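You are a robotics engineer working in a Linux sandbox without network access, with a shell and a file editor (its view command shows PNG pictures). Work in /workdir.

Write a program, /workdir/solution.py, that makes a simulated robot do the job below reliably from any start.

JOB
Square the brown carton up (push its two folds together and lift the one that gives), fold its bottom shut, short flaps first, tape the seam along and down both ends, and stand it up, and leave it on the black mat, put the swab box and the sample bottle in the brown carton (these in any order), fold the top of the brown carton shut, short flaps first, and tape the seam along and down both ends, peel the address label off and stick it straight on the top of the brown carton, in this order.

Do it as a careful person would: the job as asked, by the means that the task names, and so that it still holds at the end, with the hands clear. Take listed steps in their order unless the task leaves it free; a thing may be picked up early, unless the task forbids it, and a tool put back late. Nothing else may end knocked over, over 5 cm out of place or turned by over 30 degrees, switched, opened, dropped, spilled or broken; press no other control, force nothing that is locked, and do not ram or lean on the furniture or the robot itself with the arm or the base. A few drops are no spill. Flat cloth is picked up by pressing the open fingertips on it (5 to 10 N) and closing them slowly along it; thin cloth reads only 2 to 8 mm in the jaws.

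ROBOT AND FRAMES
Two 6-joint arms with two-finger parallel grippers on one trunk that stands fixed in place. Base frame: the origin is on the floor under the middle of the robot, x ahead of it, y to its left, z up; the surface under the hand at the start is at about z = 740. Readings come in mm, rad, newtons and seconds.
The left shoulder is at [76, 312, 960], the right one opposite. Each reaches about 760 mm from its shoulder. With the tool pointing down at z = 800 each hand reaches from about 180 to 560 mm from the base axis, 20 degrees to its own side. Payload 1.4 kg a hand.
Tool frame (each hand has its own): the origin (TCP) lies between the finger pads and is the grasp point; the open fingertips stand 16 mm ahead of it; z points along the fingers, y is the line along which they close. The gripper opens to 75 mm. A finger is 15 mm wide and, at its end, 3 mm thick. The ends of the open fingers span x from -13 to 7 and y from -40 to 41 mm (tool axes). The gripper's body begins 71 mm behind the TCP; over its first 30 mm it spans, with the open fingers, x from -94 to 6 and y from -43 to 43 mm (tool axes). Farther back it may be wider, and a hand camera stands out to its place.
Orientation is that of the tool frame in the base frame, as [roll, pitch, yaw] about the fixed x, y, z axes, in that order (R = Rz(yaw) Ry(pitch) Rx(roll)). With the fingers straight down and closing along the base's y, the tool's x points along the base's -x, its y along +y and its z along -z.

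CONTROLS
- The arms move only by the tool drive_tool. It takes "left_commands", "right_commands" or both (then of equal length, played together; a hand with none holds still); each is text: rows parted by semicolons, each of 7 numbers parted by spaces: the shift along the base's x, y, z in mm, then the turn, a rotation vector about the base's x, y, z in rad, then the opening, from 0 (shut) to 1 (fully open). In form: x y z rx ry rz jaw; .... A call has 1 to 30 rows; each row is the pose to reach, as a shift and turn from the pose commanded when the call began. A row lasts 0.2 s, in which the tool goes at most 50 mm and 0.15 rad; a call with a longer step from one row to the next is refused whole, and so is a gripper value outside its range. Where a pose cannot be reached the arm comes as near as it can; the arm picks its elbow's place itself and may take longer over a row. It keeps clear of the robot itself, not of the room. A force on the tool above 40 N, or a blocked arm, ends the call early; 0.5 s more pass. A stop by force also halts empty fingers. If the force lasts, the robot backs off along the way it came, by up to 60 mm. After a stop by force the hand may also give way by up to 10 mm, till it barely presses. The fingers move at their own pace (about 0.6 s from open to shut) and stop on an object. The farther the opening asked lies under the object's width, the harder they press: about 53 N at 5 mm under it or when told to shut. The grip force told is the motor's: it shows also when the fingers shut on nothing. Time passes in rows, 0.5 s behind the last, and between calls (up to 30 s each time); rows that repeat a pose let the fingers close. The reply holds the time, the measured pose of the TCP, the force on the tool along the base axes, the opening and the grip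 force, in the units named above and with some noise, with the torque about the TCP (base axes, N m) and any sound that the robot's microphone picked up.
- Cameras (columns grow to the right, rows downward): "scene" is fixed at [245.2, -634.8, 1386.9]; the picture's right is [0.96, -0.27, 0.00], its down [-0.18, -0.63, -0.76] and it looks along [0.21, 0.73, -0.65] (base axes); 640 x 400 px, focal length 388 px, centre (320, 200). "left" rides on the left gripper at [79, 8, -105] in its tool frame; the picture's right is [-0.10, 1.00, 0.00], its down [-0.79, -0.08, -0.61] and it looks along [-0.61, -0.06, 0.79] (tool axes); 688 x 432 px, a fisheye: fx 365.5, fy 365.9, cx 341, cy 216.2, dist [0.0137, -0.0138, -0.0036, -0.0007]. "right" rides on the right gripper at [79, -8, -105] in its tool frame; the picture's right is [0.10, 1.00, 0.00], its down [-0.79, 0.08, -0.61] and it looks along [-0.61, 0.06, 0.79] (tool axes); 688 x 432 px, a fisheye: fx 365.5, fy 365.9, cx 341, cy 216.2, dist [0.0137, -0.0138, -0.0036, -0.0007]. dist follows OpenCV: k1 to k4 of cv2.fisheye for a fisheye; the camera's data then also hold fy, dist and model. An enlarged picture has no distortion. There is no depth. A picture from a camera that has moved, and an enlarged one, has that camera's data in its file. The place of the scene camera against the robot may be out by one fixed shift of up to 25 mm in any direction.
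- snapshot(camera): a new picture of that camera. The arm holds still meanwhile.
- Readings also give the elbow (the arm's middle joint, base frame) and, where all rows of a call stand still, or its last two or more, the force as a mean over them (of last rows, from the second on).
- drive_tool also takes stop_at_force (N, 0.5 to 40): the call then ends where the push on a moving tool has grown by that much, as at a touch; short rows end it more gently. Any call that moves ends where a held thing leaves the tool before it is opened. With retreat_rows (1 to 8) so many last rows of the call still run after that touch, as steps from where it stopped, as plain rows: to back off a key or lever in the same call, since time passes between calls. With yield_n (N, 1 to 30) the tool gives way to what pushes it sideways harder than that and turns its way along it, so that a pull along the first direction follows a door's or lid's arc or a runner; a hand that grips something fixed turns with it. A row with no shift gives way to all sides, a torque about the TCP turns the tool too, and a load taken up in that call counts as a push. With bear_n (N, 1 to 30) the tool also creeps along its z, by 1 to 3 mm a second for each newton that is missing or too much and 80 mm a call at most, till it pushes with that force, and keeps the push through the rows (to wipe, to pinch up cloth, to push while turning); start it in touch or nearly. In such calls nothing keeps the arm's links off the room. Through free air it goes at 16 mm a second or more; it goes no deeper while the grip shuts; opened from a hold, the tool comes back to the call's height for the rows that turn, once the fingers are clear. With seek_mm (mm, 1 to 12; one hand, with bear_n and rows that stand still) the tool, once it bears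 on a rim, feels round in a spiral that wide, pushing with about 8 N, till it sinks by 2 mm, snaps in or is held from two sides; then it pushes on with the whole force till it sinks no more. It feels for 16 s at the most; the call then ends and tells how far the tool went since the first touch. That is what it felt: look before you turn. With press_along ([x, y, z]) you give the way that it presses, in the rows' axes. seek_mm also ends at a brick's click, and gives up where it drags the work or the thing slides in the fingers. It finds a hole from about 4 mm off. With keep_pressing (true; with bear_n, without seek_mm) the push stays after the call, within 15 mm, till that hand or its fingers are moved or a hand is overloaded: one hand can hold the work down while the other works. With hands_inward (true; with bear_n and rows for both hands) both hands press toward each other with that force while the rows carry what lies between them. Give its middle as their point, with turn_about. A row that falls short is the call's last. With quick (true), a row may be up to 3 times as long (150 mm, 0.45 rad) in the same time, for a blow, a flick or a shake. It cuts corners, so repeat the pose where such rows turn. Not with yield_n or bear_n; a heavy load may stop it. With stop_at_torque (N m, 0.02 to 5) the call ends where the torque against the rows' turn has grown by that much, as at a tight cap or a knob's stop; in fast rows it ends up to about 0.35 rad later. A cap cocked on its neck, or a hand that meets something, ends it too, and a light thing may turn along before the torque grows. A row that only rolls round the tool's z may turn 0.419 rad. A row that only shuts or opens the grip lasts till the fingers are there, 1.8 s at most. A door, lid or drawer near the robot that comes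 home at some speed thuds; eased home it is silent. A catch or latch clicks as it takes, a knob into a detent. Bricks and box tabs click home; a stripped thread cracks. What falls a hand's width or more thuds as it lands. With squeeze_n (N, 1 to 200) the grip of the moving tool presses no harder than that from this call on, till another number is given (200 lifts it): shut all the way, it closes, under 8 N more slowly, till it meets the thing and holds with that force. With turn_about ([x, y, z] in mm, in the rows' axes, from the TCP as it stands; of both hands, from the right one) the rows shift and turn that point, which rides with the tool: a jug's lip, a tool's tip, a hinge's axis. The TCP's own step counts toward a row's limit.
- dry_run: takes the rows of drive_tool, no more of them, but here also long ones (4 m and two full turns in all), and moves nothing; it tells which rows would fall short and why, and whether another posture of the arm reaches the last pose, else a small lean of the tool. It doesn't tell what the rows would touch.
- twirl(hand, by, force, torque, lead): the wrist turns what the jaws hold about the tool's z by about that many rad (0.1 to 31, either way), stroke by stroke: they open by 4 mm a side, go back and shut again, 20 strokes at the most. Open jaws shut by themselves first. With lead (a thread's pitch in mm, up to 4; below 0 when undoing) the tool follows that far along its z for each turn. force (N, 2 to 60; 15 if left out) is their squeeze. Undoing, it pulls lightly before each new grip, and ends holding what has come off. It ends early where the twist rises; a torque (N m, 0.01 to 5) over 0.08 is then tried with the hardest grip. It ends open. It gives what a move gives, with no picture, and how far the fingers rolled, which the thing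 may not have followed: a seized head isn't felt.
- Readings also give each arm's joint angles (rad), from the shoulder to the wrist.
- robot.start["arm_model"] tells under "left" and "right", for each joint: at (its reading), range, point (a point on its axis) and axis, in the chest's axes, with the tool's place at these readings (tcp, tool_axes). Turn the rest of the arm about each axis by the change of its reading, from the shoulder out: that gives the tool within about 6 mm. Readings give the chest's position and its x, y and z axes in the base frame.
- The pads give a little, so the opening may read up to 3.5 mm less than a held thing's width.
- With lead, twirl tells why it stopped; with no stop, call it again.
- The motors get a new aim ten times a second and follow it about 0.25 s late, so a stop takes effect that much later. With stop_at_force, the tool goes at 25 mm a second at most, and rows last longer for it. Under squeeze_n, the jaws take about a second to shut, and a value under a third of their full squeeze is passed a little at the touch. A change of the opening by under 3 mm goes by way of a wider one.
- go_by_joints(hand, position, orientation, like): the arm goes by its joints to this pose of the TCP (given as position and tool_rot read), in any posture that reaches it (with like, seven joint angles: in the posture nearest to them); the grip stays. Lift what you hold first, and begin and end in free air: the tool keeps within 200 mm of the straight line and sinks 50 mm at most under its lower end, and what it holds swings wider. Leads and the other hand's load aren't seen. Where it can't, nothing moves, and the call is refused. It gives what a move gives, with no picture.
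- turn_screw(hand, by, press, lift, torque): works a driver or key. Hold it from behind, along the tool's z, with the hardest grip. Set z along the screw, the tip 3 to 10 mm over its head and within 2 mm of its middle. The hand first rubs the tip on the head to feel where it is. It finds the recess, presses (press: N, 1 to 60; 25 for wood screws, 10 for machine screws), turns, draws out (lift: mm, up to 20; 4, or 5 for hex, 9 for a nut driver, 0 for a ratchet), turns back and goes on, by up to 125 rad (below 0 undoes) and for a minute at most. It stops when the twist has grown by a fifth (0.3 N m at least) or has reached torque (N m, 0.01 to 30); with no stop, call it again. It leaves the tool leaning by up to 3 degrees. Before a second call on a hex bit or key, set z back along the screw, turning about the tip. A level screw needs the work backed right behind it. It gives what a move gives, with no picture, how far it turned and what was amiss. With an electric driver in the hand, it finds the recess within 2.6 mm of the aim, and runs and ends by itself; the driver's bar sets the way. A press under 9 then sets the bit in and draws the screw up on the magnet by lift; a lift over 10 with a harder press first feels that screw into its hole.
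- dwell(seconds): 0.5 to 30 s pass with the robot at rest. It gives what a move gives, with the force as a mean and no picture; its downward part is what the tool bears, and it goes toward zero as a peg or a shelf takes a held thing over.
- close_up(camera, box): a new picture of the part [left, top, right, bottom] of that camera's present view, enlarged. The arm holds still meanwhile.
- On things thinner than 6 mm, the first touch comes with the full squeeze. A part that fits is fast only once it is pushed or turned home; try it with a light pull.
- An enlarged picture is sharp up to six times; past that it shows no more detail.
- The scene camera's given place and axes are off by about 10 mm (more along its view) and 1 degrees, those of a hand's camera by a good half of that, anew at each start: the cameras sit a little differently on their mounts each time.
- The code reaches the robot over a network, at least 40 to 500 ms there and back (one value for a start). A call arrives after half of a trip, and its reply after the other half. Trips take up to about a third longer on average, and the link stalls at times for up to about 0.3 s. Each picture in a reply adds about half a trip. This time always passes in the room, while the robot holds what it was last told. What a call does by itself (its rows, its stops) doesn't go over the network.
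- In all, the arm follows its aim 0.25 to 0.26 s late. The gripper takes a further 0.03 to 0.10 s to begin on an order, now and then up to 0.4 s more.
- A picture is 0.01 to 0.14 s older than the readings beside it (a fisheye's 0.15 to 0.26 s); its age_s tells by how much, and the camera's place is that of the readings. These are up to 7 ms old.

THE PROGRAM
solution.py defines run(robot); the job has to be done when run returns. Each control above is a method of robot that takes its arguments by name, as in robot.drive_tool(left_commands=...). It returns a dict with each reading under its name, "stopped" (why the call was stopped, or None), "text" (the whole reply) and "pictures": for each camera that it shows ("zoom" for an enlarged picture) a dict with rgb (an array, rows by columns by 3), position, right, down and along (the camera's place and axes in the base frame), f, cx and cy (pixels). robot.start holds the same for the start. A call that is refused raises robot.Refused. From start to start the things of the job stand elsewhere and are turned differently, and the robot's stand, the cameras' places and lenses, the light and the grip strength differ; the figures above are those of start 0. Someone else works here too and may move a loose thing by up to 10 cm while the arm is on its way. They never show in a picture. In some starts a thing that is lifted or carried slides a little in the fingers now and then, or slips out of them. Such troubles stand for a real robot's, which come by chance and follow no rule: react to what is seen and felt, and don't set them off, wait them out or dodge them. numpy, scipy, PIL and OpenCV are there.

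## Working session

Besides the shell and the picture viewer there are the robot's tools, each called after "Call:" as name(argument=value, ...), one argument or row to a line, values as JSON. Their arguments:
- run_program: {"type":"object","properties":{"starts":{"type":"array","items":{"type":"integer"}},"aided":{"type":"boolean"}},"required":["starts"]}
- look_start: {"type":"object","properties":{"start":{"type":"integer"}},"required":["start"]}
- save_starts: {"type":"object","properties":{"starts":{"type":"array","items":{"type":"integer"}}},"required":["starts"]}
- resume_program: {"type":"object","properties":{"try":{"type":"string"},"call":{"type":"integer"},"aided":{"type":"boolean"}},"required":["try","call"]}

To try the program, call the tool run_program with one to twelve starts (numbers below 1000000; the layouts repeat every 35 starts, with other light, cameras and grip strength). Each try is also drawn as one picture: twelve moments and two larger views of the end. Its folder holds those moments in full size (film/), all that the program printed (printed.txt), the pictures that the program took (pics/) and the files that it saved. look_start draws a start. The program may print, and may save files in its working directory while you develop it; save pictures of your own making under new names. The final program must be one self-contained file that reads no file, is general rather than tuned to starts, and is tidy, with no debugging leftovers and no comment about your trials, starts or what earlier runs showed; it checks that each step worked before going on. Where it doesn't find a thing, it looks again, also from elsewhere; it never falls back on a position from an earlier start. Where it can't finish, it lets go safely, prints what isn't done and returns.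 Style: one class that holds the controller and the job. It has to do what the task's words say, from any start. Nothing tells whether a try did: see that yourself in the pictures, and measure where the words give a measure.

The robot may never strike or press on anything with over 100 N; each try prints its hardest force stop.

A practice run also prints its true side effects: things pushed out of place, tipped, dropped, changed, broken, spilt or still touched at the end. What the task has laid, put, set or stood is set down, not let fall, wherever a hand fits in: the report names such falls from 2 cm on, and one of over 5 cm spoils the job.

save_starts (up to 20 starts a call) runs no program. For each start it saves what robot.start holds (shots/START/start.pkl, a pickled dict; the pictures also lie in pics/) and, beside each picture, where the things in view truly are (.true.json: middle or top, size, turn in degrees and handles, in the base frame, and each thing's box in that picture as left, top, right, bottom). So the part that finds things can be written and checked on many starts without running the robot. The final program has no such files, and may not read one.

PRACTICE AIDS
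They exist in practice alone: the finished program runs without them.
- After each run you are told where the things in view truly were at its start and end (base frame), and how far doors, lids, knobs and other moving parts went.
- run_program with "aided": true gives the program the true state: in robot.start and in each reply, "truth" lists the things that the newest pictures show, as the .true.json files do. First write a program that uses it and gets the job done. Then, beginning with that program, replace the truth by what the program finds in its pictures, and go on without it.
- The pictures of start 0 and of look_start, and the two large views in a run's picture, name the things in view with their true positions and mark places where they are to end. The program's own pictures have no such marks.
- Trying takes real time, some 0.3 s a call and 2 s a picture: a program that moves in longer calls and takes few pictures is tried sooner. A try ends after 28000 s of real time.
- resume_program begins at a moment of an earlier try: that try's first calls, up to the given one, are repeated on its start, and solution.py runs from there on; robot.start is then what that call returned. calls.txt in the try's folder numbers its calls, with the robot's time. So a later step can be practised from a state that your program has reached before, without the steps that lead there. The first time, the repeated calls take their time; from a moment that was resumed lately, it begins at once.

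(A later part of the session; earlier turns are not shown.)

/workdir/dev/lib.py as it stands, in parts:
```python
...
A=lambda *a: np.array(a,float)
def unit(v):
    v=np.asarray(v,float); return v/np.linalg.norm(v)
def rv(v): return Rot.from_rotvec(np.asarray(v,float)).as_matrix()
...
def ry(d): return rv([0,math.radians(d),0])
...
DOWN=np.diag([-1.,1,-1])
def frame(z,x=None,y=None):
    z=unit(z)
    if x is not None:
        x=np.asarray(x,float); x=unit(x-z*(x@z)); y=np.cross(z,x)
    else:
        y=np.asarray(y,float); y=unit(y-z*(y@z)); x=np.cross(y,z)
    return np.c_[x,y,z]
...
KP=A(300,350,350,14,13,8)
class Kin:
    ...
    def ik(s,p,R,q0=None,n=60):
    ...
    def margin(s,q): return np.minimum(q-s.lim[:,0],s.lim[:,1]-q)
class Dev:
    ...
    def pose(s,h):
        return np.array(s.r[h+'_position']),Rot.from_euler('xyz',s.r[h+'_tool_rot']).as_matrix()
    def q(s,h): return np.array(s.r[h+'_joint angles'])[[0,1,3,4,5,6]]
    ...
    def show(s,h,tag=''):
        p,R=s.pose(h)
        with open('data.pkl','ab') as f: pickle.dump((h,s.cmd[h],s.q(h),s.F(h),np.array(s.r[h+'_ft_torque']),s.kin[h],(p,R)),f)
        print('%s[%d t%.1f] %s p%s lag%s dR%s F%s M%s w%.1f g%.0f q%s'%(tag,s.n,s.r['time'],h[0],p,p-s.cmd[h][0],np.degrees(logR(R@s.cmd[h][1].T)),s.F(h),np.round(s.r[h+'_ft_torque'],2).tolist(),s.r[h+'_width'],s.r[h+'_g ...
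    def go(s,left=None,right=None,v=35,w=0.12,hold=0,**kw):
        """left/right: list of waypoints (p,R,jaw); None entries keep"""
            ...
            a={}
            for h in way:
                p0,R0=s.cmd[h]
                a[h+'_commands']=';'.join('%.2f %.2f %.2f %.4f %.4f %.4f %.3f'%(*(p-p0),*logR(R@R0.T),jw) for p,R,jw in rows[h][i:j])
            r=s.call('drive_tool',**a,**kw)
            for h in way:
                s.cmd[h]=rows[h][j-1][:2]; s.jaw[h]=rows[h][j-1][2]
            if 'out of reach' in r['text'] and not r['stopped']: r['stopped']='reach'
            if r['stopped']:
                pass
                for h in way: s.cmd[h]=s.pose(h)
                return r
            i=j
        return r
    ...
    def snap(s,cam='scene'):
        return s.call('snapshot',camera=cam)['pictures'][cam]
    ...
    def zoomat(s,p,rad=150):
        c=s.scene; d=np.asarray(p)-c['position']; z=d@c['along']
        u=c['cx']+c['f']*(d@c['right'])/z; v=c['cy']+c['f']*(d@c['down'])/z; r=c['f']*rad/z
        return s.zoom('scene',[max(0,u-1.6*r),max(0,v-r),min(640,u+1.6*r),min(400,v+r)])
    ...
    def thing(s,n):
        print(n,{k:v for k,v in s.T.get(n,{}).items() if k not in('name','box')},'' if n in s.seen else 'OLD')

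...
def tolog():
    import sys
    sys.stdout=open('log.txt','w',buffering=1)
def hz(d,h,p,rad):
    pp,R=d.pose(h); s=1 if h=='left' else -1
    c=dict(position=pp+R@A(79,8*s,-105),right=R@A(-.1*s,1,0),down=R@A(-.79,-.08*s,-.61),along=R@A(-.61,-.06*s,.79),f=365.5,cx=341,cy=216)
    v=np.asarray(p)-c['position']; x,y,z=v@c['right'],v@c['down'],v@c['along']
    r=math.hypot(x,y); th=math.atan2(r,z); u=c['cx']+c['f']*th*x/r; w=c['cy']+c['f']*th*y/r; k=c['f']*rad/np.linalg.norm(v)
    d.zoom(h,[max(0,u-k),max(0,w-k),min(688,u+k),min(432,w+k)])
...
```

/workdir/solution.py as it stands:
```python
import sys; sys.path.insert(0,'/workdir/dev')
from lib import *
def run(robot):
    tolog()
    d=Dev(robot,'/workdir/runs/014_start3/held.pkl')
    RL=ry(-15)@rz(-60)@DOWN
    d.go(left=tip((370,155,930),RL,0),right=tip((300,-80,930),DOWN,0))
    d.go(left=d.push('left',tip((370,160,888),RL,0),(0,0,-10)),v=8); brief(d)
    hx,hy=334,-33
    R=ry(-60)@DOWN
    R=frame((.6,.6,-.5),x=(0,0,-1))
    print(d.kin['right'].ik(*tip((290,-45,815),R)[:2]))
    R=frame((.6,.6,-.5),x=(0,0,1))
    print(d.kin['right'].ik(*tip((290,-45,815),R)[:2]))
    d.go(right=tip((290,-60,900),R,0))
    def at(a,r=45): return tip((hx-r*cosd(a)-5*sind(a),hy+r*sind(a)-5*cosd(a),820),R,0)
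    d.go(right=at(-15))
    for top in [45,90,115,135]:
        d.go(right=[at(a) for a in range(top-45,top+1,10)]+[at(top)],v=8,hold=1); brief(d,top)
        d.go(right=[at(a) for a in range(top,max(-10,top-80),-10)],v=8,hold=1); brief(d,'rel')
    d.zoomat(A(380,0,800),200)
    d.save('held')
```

```bash
cd /workdir; sed -i '/print(d.kin/d; /x=(0,0,1))/d; /ry(-60)/d' solution.py; sed -i 's/(.6,.6,-.5)/(.45,.6,-.6)/' solution.py; python3 - <<'E'
s=open('/workdir/dev/lib.py').read()
s=s.replace("""            if r['stopped']:
                pass""","""            if r['stopped']=='reach' and getattr(s,'strict',1): raise RuntimeError('reach')
            if r['stopped']:
                pass""")
open('/workdir/dev/lib.py','w').write(s)
E
```

```text
(no output)
```

Call:
resume_program(
  try="runs/014_start3",
  call=38,
  aided=true,
)

```text
start 3: the program ran to its end; ended at 127 s after 13 calls; force stops 0; side effects: lab carton back is still touched; lab carton right bottom is still touched; picture: runs/016_start3/film.png
truly, at the start (base frame, mm): brown carton middle [380.0, 70.0, 744.0], turned -90.0 degrees; black mat top [385.0, 0.0, 742.0], turned -90.0 degrees; swab box middle [307.0, 259.0, 760.0], turned 50.0 degrees; brown carton inside top [335.0, 70.0, 815.0], turned -90.0 degrees; sample bottle middle [425.0, 329.0, 777.0], turned 29.0 degrees; address label middle [540.0, 275.0, 815.0], turned -90.0 degrees; brown carton back bottom flap middle [294.0, -70.0, 753.0], turned to 0.0 degrees (shut 90.0, open 0.0); brown carton front bottom flap middle [294.0, 70.0, 744.0], turned to 0.0 degrees (shut 90.0, open 0.0); brown carton right bottom flap middle [298.0, -100.0, 746.0], turned to -0.0 degrees (shut 90.0, open 0.0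); brown carton left bottom flap middle [298.0, 100.0, 750.0], turned to 0.0 degrees (shut 90.0, open 0.0); brown carton back wall middle [380.0, -70.0, 753.0], turned to 178.0 degrees (shut 90.0, open 0.0); brown carton right wall middle [380.0, -100.0, 746.0], turned to 2.0 degrees (shut 90.0, open 0.0); brown carton left wall middle [380.0, 100.0, 750.0], turned to 2.0 degrees (shut 90.0, open 0.0); brown carton back top flap middle [466.0, -70.0, 753.0], turned to 0.0 degrees (shut 90.0, open 0.0); brown carton left top flap middle [462.0, 100.0, 750.0], turned to 0.0 degrees (shut 90.0, open 0.0); brown carton right top flap middle [462.0, -100.0, 746.0], turned to -0.0 degrees (shut 90.0, open 0.0)
truly, at the end (base frame, mm): brown carton middle [399.0, 105.0, 744.0], turned -88.0 degrees; black mat top [385.0, 0.0, 742.0], turned -90.0 degrees; swab box middle [307.0, 261.0, 760.0], turned 49.0 degrees; sample bottle middle [425.0, 329.0, 777.0], turned 29.0 degrees; address label middle [540.0, 275.0, 815.0], turned -90.0 degrees; brown carton right bottom flap middle [321.0, 5.0, 815.0], turned to 4.5 degrees (shut 90.0, open 0.0); brown carton back wall middle [399.0, 109.0, 887.0], turned to 88.6 degrees (shut 90.0, open 0.0); brown carton back bottom flap middle [313.0, 105.0, 886.0], turned to 1.6 degrees (shut 90.0, open 0.0); brown carton left wall middle [395.0, 209.0, 816.0], turned to 91.4 degrees (shut 90.0, open 0.0); brown carton right wall middle [403.0, 5.0, 816.0], turned to 91.4 degrees (shut 90.0, open 0.0); brown carton left bottom flap middle [313.0, 205.0, 816.0], turned to 1.3 degrees (shut 90.0, open 0.0); brown carton back top flap middle [485.0, 112.0, 888.0], turned to -1.2 degrees (shut 90.0, open 0.0); brown carton front bottom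 flap middle [313.0, 102.0, 744.0], turned to 0.4 degrees (shut 90.0, open 0.0); brown carton left top flap middle [478.0, 211.0, 816.0], turned to 1.3 degrees (shut 90.0, open 0.0); brown carton right top flap middle [486.0, 9.0, 816.0], turned to 0.3 degrees (shut 90.0, open 0.0); brown carton front top flap middle [486.0, 108.0, 744.0], turned to 0.1 degrees (shut 90.0, open 0.0)
truly, parts that move: brown carton back bottom flap turns from 90 (shut) to 0 (open) degrees: 0 at the start, 0 to 1.9 on the way, 1.6 at the end; brown carton front bottom flap turns from 90 (shut) to 0 (open) degrees: 0 at the start, 0 to 0.4 on the way, 0.4 at the end; brown carton right bottom flap turns from 90 (shut) to 0 (open) degrees: -0 at the start, -0 to 8.3 on the way, 4.5 at the end; brown carton left bottom flap turns from 90 (shut) to 0 (open) degrees: 0 at the start, 0 to 1.3 on the way, 1.3 at the end; brown carton back wall turns from 90 (shut) to 0 (open) degrees: 178 at the start, 88.1 to 178 on the way, 88.6 at the end; brown carton right wall turns from 90 (shut) to 0 (open) degrees: 2 at the start, 2 to 91.9 on the way, 91.4 at the end; brown carton left wall turns from 90 (shut) to 0 (open) degrees: 2 at the start, 2 to 91.9 on the way, 91.4 at the end; brown carton back top flap turns from 90 (shut) to 0 (open) degrees: 0 at the start, -1.3 to 0 on the way, -1.2 at the end
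```

```bash
cd /workdir; C=2 S=1 W=250 ./last | sed 's/BBF.*LW/LW/; s/RTF.*//'
```

```text
/workdir/runs/016_start3
 [40] l[363.2 157.4 886.2] F[-1.1 -2.2 13.2] r[299.9 -80.  929.6] F[ 1.2  1.6 -0.3]  carton ([380.0, 69.0, 744.0], -90.0, 0, '') LW=85 RBF=0 
45 [43] l[365.7 171.7 886.9] F[-0.2  4.1  6.3] r[295.1 -17.8 809.8] F[-3.  -6.5  1.8]  carton ([380.0, 76.0, 744.0], -93.0, 0, '') LW=91 RBF=7 
rel [44] l[365.6 167.3 886.8] F[-0.4  1.1 11.2] r[289.  -42.  818.6] F[ 0.8  3.3 -2.3]  carton ([380.0, 76.0, 744.0], -94.0, 0, '') LW=89 RBF=1 
90 [45] l[367.1 171.3 887. ] F[1.6 3.3 5.3] r[324.1  -0.9 808.6] F[-2.7 -4.9  1.1]  carton ([392.0, 98.0, 744.0], -92.0, 0, '') LW=91 RBF=8 
rel [46] l[367.1 166.2 886.9] F[-0.8 -0.8  9.9] r[290.3 -21.8 819.8] F[ 0.6  2.1 -1.4]  carton ([392.0, 98.0, 744.0], -92.0, 0, '') LW=89 RBF=1 
115 [47] l[367.6 169.8 887. ] F[1.1 2.5 5.5] r[343.   -0.2 810.1] F[-2.7 -4.4  1.3]  carton ([402.0, 105.0, 744.0], -86.0, 0, '') LW=91 RBF=7 
rel [48] l[367.4 166.6 886.7] F[ 0.6 -0.3 10.2] r[299.5  -6.2 818.6] F[ 2.3  2.1 -1.4]  carton ([399.0, 104.0, 744.0], -88.0, 0, '') LW=90 RBF=1 
135 [49] l[367.8 168.1 886.9] F[0.6 1.9 6.5] r[358.   -2.8 814.1] F[-0.7 -2.9 -0.3]  carton ([404.0, 108.0, 744.0], -85.0, 0, '') LW=91 RBF=3 
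rel [50] l[367.1 168.3 886.6] F[-0.1  1.5  8.7] r[310.1   0.7 815.9] F[ 0.6 -0.1 -0.5]  carton ([399.0, 105.0, 744.0], -88.0, 0, '') LW=91 RBF=4 
SAVED held call 51
```

```bash
cd /workdir
cat > solution.py <<'E'
import sys; sys.path.insert(0,'/workdir/dev')
from lib import *
def run(robot):
    tolog()
    d=Dev(robot); k=d.kin['right']
    P=A(430,-130,900); ray=unit(P+A(0,0,30)-d.scene['position'])
    for ax,jaws in(('y',[0]),('x',[0,1])):
        best=None
        for s in(1,-1):
            u=unit(np.cross(ray,A(0,0,1)))
            for a in range(0,360,10):
                R=frame(rv(ray*math.radians(a))@u,**{ax:s*ray}); q,e=k.ik(P,R,d.q('right'))
                m=k.margin(q).min()
                if e<1 and R[2,2]<-.3 and (best is None or m>best[0]): best=(m,R,q)
        print(best)
        for j in jaws:
            d.go(right=(P,best[1],j),hold=3); d.show('right'); d.zoomat(P-best[1][:,2]*60,95)
            pickle.dump(d.pose('right'),open('pose%d.pkl'%d.n,'wb'))
    d.go(right=(A(400,-150,950),DOWN,1))
    d.go(right=(A(530,-300,900),ry(-10)@DOWN,1)); d.snap('right')
    d.go(right=(A(570,-300,860),ry(-10)@DOWN,1)); d.snap('right'); hz(d,'right',A(550,-290,770),50)
    d.go(right=(A(450,-330,860),ry(10)@DOWN,1)); d.snap('right')
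    d.go(right=(A(380,-330,860),ry(10)@DOWN,1)); d.snap('right')
    d.thing('red tape gun')
E
```

```text
(no output)
```

Call:
run_program(
  starts=[3],
  aided=true,
)

```text
start 3: the program ran to its end; ended at 25 s after 16 calls; force stops 0; side effects: none; picture: runs/017_start3/film.png
truly, at the start (base frame, mm): brown carton middle [380.0, 70.0, 744.0], turned -90.0 degrees; black mat top [385.0, 0.0, 742.0], turned -90.0 degrees; swab box middle [307.0, 259.0, 760.0], turned 50.0 degrees; brown carton inside top [335.0, 70.0, 815.0], turned -90.0 degrees; sample bottle middle [425.0, 329.0, 777.0], turned 29.0 degrees; address label middle [540.0, 275.0, 815.0], turned -90.0 degrees; brown carton back bottom flap middle [294.0, -70.0, 753.0], turned to 0.0 degrees (shut 90.0, open 0.0); brown carton front bottom flap middle [294.0, 70.0, 744.0], turned to 0.0 degrees (shut 90.0, open 0.0); brown carton right bottom flap middle [298.0, -100.0, 746.0], turned to -0.0 degrees (shut 90.0, open 0.0); brown carton left bottom flap middle [298.0, 100.0, 750.0], turned to 0.0 degrees (shut 90.0, open 0.0); brown carton back wall middle [380.0, -70.0, 753.0], turned to 178.0 degrees (shut 90.0, open 0.0); brown carton right wall middle [380.0, -100.0, 746.0], turned to 2.0 degrees (shut 90.0, open 0.0); brown carton left wall middle [380.0, 100.0, 750.0], turned to 2.0 degrees (shut 90.0, open 0.0); brown carton back top flap middle [466.0, -70.0, 753.0], turned to 0.0 degrees (shut 90.0, open 0.0); brown carton left top flap middle [462.0, 100.0, 750.0], turned to 0.0 degrees (shut 90.0, open 0.0); brown carton right top flap middle [462.0, -100.0, 746.0], turned to -0.0 degrees (shut 90.0, open 0.0)
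truly, at the end (base frame, mm): brown carton middle [380.0, 70.0, 744.0], turned -90.0 degrees; black mat top [385.0, 0.0, 742.0], turned -90.0 degrees; swab box middle [307.0, 259.0, 760.0], turned 50.0 degrees; brown carton inside top [335.0, 70.0, 815.0], turned -90.0 degrees; sample bottle middle [425.0, 329.0, 777.0], turned 29.0 degrees; address label middle [540.0, 275.0, 815.0], turned -90.0 degrees; red tape gun middle [414.0, -296.0, 769.0], turned 10.0 degrees; green tea towel middle [358.0, -476.0, 757.0]; brown carton right wall middle [380.0, -100.0, 746.0], turned to 2.0 degrees (shut 90.0, open 0.0); brown carton left bottom flap middle [298.0, 100.0, 750.0], turned to 0.0 degrees (shut 90.0, open 0.0); brown carton right top flap middle [462.0, -100.0, 746.0], turned to -0.0 degrees (shut 90.0, open 0.0); brown carton right bottom flap middle [298.0, -100.0, 746.0], turned to -0.0 degrees (shut 90.0, open 0.0); brown carton left wall middle [380.0, 100.0, 750.0], turned to 2.0 degrees (shut 90.0, open 0.0); brown carton back wall middle [380.0, -70.0, 753.0], turned to 178.0 degrees (shut 90.0, open 0.0); brown carton front bottom flap middle [294.0, 70.0, 744.0], turned to 0.0 degrees (shut 90.0, open 0.0); brown carton back top flap middle [466.0, -70.0, 753.0], turned to 0.0 degrees (shut 90.0, open 0.0)
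truly, parts that move: brown carton back bottom flap turns from 90 (shut) to 0 (open) degrees: 0 at the start, 0 to 0 on the way, 0 at the end; brown carton front bottom flap turns from 90 (shut) to 0 (open) degrees: 0 at the start, 0 to 0 on the way, 0 at the end; brown carton right bottom flap turns from 90 (shut) to 0 (open) degrees: -0 at the start, -0 to -0 on the way, -0 at the end; brown carton left bottom flap turns from 90 (shut) to 0 (open) degrees: 0 at the start, 0 to 0 on the way, 0 at the end; brown carton back wall turns from 90 (shut) to 0 (open) degrees: 178 at the start, 178 to 178 on the way, 178 at the end; brown carton right wall turns from 90 (shut) to 0 (open) degrees: 2 at the start, 2 to 2 on the way, 2 at the end; brown carton left wall turns from 90 (shut) to 0 (open) degrees: 2 at the start, 2 to 2 on the way, 2 at the end; brown carton back top flap turns from 90 (shut) to 0 (open) degrees: 0 at the start, 0 to 0 on the way, 0 at the end
```

```bash
cd /workdir; C=2 S=1 W=250 ./last; ls runs/017*/ runs/017*/pics
```

```text
/workdir/runs/017_start3
(np.float64(0.47747426443478913), array([[-0.8,  0.2,  0.6],
       [-0.3,  0.7, -0.6],
       [-0.6, -0.6, -0.5]]), array([0.8, 0.6, 1.5, 0.9, 2.6, 0.7]))
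[1 t4.2] r p[ 429.2 -128.2  901.2] lag[-0.8  1.8  1.2] dR[ 0.5  0.1 -0.2] F[-0.2 -0.3  1.5] M[0.04, 0.0, -0.02] w0.0 g39 q[0.76, 0.64, 1.53, 0.94, 2.62, 0.71]
(np.float64(0.48032546332828874), array([[-0.2, -0.8,  0.6],
       [-0.7, -0.3, -0.6],
       [ 0.6, -0.6, -0.5]]), array([ 0.8,  0.8,  1.6,  0.9,  2.6, -0.7]))
[3 t10.7] r p[ 430.2 -129.9  900. ] lag[0.2 0.1 0. ] dR[ 0.   0.1 -0.1] F[-1.1 -1.7 -0.1] M[-0.03, 0.0, -0.01] w0.0 g40 q[0.83, 0.76, 1.57, 0.91, 2.62, -0.72]
[5 t12.9] r p[ 430.6 -129.7  900.3] lag[0.6 0.3 0.3] dR[-0.  0. -0.] F[-0.2  1.1  0.3] M[-0.01, 0.0, 0.0] w75.1 g0 q[0.83, 0.76, 1.57, 0.91, 2.62, -0.72]
red tape gun {'centre': [414.0, -296.0, 769.0], 'size': [307.0, 125.0, 58.0], 'yaw': 10.0, 'tilt': 0, 'foot_top_z': [740.0, 798.0], 'handles': [[325.0, -329.0, 769.0]]} 
runs/017_start3/:
calls.txt
data.pkl
film
film.png
log.txt
pics
pose2.pkl
pose4.pkl
pose6.pkl
printed.txt
solution.py

runs/017_start3/pics:
000_left.json
000_left.png
000_right.json
000_right.png
000_scene.json
000_scene.png
002_zoom.json
002_zoom.png
005_zoom.json
005_zoom.png
007_zoom.json
007_zoom.png
011_right.json
011_right.png
013_right.json
013_right.png
014_zoom.json
014_zoom.png
017_right.json
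017_right.png
019_right.json
019_right.png
```

```bash
cd /workdir; cat dev/lib.py; cat last; ls runs; cat solution.py
```

```text
import numpy as np, math, pickle, os, cv2
from scipy.spatial.transform import Rotation as Rot
np.set_printoptions(precision=1,suppress=True,linewidth=170)
A=lambda *a: np.array(a,float)
def unit(v):
    v=np.asarray(v,float); return v/np.linalg.norm(v)
def rv(v): return Rot.from_rotvec(np.asarray(v,float)).as_matrix()
def logR(R): return Rot.from_matrix(R).as_rotvec()
def rx(d): return rv([math.radians(d),0,0])
def ry(d): return rv([0,math.radians(d),0])
def rz(d): return rv([0,0,math.radians(d)])
DOWN=np.diag([-1.,1,-1])
def frame(z,x=None,y=None):
    z=unit(z)
    if x is not None:
        x=np.asarray(x,float); x=unit(x-z*(x@z)); y=np.cross(z,x)
    else:
        y=np.asarray(y,float); y=unit(y-z*(y@z)); x=np.cross(y,z)
    return np.c_[x,y,z]
H=('left','right')
KP=A(300,350,350,14,13,8)
class Kin:
    def __init__(s,m,chest=A(0,0,960)):
        k=[0,1,3,4,5,6]
        s.at=np.array(m['at'])[k]; s.lim=np.array(m['range'])[k]
        s.pt=np.array(m['point'])[k]+chest; s.ax=np.array([unit(m['axis'][i]) for i in k])
        s.tcp=np.array(m['tcp'])+chest
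        s.R=Rot.from_matrix(np.array(m['tool_axes']).T).as_matrix()
    def fk(s,q,full=False):
        R=np.eye(3);t=np.zeros(3);P=[];X=[]
        for i in range(6):
            P.append(R@s.pt[i]+t);X.append(R@s.ax[i])
            a=s.ax[i];th=q[i]-s.at[i]
            K=np.array([[0,-a[2],a[1]],[a[2],0,-a[0]],[-a[1],a[0],0]])
            Q=np.eye(3)+math.sin(th)*K+(1-math.cos(th))*K@K
            t=t+R@(s.pt[i]-Q@s.pt[i]);R=R@Q
        p=R@s.tcp+t;R=R@s.R
        if full: return p,R,np.array(P),np.array(X)
        return p,R
    def ik(s,p,R,q0=None,n=60):
        q=np.array(s.at if q0 is None else q0,float)
        for _ in range(n):
            pp,RR,P,X=s.fk(q,True)
            e=np.r_[p-pp,200*logR(R@RR.T)]
            if np.linalg.norm(e)<0.2:break
            J=np.r_[np.cross(X,pp-P).T,200*X.T]
            d=np.linalg.solve(J.T@J+100*np.eye(6),J.T@e)
            d*=min(1,0.4/(np.abs(d).max()+1e-9))
            q=np.clip(q+d,s.lim[:,0],s.lim[:,1])
        return q,np.linalg.norm(e)
    def margin(s,q): return np.minimum(q-s.lim[:,0],s.lim[:,1]-q)
class Dev:
    def __init__(s,robot,state=None):
        s.robot=robot; s.r=dict(robot.start); s.n=0; s.T={}
        if state:
            d=pickle.load(open(state,'rb')); s.__dict__.update(d)
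        else:
            s.kin={h:Kin(robot.start['arm_model'][h]) for h in H}
            s.scene={k:v for k,v in robot.start['pictures']['scene'].items() if k!='rgb'}
            s.cmd={h:s.pose(h) for h in H}; s.jaw={h:1.0 for h in H}
        s.upd(robot.start)
    def save(s,name='end'):
        pickle.dump({k:v for k,v in s.__dict__.items() if k!='robot'},open(name+'.pkl','wb'))
        print('SAVED',name,'call',s.n)
    def upd(s,r):
        for k,v in r.items():
            if k not in('pictures',): s.r[k]=v
        s.seen=set()
        for t in r.get('truth',[]) or []:
            s.T[t['name']]=t; s.seen.add(t['name'])
        return r
    def call(s,name,**kw):
        s.n+=1
        r=s.upd(getattr(s.robot,name)(**kw))
        known=('stops so far','time','left_','right_','chest','left joints allow','right joints allow','taken')
        for l in r['text'].split('\n'):
            if l and not l.startswith(known) and 'times; it has' not in l: print('   [%d] %s'%(s.n,l.split('; the commanded pose now')[0][:230]))
        return r
    def pose(s,h):
        return np.array(s.r[h+'_position']),Rot.from_euler('xyz',s.r[h+'_tool_rot']).as_matrix()
    def q(s,h): return np.array(s.r[h+'_joint angles'])[[0,1,3,4,5,6]]
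    def F(s,h): return np.array(s.r[h+'_ft_force'])
    def show(s,h,tag=''):
        p,R=s.pose(h)
        with open('data.pkl','ab') as f: pickle.dump((h,s.cmd[h],s.q(h),s.F(h),np.array(s.r[h+'_ft_torque']),s.kin[h],(p,R)),f)
        print('%s[%d t%.1f] %s p%s lag%s dR%s F%s M%s w%.1f g%.0f q%s'%(tag,s.n,s.r['time'],h[0],p,p-s.cmd[h][0],np.degrees(logR(R@s.cmd[h][1].T)),s.F(h),np.round(s.r[h+'_ft_torque'],2).tolist(),s.r[h+'_width'],s.r[h+'_gripper_force'],np.round(s.q(h),2).tolist()))
    def go(s,left=None,right=None,v=35,w=0.12,hold=0,**kw):
        """left/right: list of waypoints (p,R,jaw); None entries keep"""
        way={h:x for h,x in(('left',left),('right',right)) if x is not None}
        for h in way:
            if isinstance(way[h],tuple): way[h]=[way[h]]
        N=max(len(x) for x in way.values())
        rows={h:[] for h in way}; cur={h:(s.cmd[h][0],s.cmd[h][1],s.jaw[h]) for h in way}
        for i in range(N):
            nxt={};n=1
            for h in way:
                x=way[h][min(i,len(way[h])-1)]; x=tuple(x)+(None,)*(3-len(x))
                nxt[h]=tuple(cur[h][k] if x[k] is None else (np.asarray(x[k],float) if k<2 else x[k]) for k in range(3))
                n=max(n,math.ceil(np.linalg.norm(nxt[h][0]-cur[h][0])/v-1e-6),math.ceil(np.linalg.norm(logR(nxt[h][1]@cur[h][1].T))/w-1e-6))
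            for h in way:
                d=logR(nxt[h][1]@cur[h][1].T)
                for k in range(1,n+1):
                    f=k/n
                    rows[h].append((cur[h][0]+f*(nxt[h][0]-cur[h][0]),rv(f*d)@cur[h][1],cur[h][2]+f*(nxt[h][2]-cur[h][2])))
            cur=nxt
        for h in way: rows[h]+= [rows[h][-1]]*hold
        M=len(rows[h]); i=0
        while i<M:
            j=min(M,i+30)
            for h in way:
                for k in range(i,j):
                    if np.linalg.norm(logR(rows[h][k][1]@s.cmd[h][1].T))>2.9: j=k;break
            a={}
            for h in way:
                p0,R0=s.cmd[h]
                a[h+'_commands']=';'.join('%.2f %.2f %.2f %.4f %.4f %.4f %.3f'%(*(p-p0),*logR(R@R0.T),jw) for p,R,jw in rows[h][i:j])
            r=s.call('drive_tool',**a,**kw)
            for h in way:
                s.cmd[h]=rows[h][j-1][:2]; s.jaw[h]=rows[h][j-1][2]
            if 'out of reach' in r['text'] and not r['stopped']: r['stopped']='reach'
            if r['stopped']=='reach' and getattr(s,'strict',1): raise RuntimeError('reach')
            if r['stopped']:
                pass
                for h in way: s.cmd[h]=s.pose(h)
                return r
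            i=j
        return r
    def push(s,h,way,F,M=(0,0,0)):
        '''command that holds pose way while exerting F'''
        p,R,j=way; k=s.kin[h]; q,e=k.ik(p,R,s.q(h)); pp,RR,P,X=k.fk(q,True)
        tau=np.cross(X,(pp-P)/1000)@np.asarray(F,float)+X@np.asarray(M,float)
        p2,R2=k.fk(q+tau/KP)
        return (p+p2-pp,R2@RR.T@R,j)
    def snap(s,cam='scene'):
        return s.call('snapshot',camera=cam)['pictures'][cam]
    def zoom(s,cam,box):
        return s.call('close_up',camera=cam,box=[int(b) for b in box])['pictures']['zoom']
    def zoomat(s,p,rad=150):
        c=s.scene; d=np.asarray(p)-c['position']; z=d@c['along']
        u=c['cx']+c['f']*(d@c['right'])/z; v=c['cy']+c['f']*(d@c['down'])/z; r=c['f']*rad/z
        return s.zoom('scene',[max(0,u-1.6*r),max(0,v-r),min(640,u+1.6*r),min(400,v+r)])
    def carton(s,tag=''):
        o=[]
        for n,t in s.T.items():
            if n.startswith('brown carton ') and 'now' in t:
                w=n.split()[2:]; o.append(''.join(x[0] for x in w).upper()+('=' if n in s.seen else '~')+'%d'%t['now'])
        t=s.T.get('brown carton')
        print(tag,'carton',(t['centre'],t['yaw'],t['tilt'],'' if 'brown carton' in s.seen else 'OLD') if t else None,' '.join(sorted(o)))
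    def thing(s,n):
        print(n,{k:v for k,v in s.T.get(n,{}).items() if k not in('name','box')},'' if n in s.seen else 'OLD')

def tip(p,R,jaw=None):
    return (np.asarray(p,float)-R@A(-3,0,16),R,jaw)
def tolog():
    import sys
    sys.stdout=open('log.txt','w',buffering=1)
def hz(d,h,p,rad):
    pp,R=d.pose(h); s=1 if h=='left' else -1
    c=dict(position=pp+R@A(79,8*s,-105),right=R@A(-.1*s,1,0),down=R@A(-.79,-.08*s,-.61),along=R@A(-.61,-.06*s,.79),f=365.5,cx=341,cy=216)
    v=np.asarray(p)-c['position']; x,y,z=v@c['right'],v@c['down'],v@c['along']
    r=math.hypot(x,y); th=math.atan2(r,z); u=c['cx']+c['f']*th*x/r; w=c['cy']+c['f']*th*y/r; k=c['f']*rad/np.linalg.norm(v)
    d.zoom(h,[max(0,u-k),max(0,w-k),min(688,u+k),min(432,w+k)])
def ang(d): return d.T['brown carton left wall']['now']
def tipof(d,h):
    p,R=d.pose(h); return p+R@A(-3,0,16)
sind=lambda a: math.sin(math.radians(a))
cosd=lambda a: math.cos(math.radians(a))
def brief(d,tag=''):
    print(tag,'[%d]'%d.n,' '.join('%s%s F%s'%(h[0],tipof(d,h),d.F(h)) for h in H),end=' '); d.carton()
#!/bin/bash
# show log of last run; montage of its pictures in view/a.png
R=$(ls -d /workdir/runs/* | sort -V | tail -1); echo $R
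cat $R/log.txt | cut -c1-${W:-200} | tail -${N:-90}
P=$(ls $R/pics/*.png 2>/dev/null| grep -v '/000_' | tail -${K:-9})
[ -z "$P" ] && echo NO PICS; [ -n "$P" ] && python3 /workdir/dev/mont.py a ${C:-3} ${S:-0.8} $P
exit 0
002_start1
004_start12
005_start3
006_start3
007_start3
008_start3
009_start3
010_start3
011_start3
012_start3
013_start3
014_start3
015_start3
016_start3
017_start3
import sys; sys.path.insert(0,'/workdir/dev')
from lib import *
def run(robot):
    tolog()
    d=Dev(robot); k=d.kin['right']
    P=A(430,-130,900); ray=unit(P+A(0,0,30)-d.scene['position'])
    for ax,jaws in(('y',[0]),('x',[0,1])):
        best=None
        for s in(1,-1):
            u=unit(np.cross(ray,A(0,0,1)))
            for a in range(0,360,10):
                R=frame(rv(ray*math.radians(a))@u,**{ax:s*ray}); q,e=k.ik(P,R,d.q('right'))
                m=k.margin(q).min()
                if e<1 and R[2,2]<-.3 and (best is None or m>best[0]): best=(m,R,q)
        print(best)
        for j in jaws:
            d.go(right=(P,best[1],j),hold=3); d.show('right'); d.zoomat(P-best[1][:,2]*60,95)
            pickle.dump(d.pose('right'),open('pose%d.pkl'%d.n,'wb'))
    d.go(right=(A(400,-150,950),DOWN,1))
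    d.go(right=(A(530,-300,900),ry(-10)@DOWN,1)); d.snap('right')
    d.go(right=(A(570,-300,860),ry(-10)@DOWN,1)); d.snap('right'); hz(d,'right',A(550,-290,770),50)
    d.go(right=(A(450,-330,860),ry(10)@DOWN,1)); d.snap('right')
    d.go(right=(A(380,-330,860),ry(10)@DOWN,1)); d.snap('right')
    d.thing('red tape gun')
```

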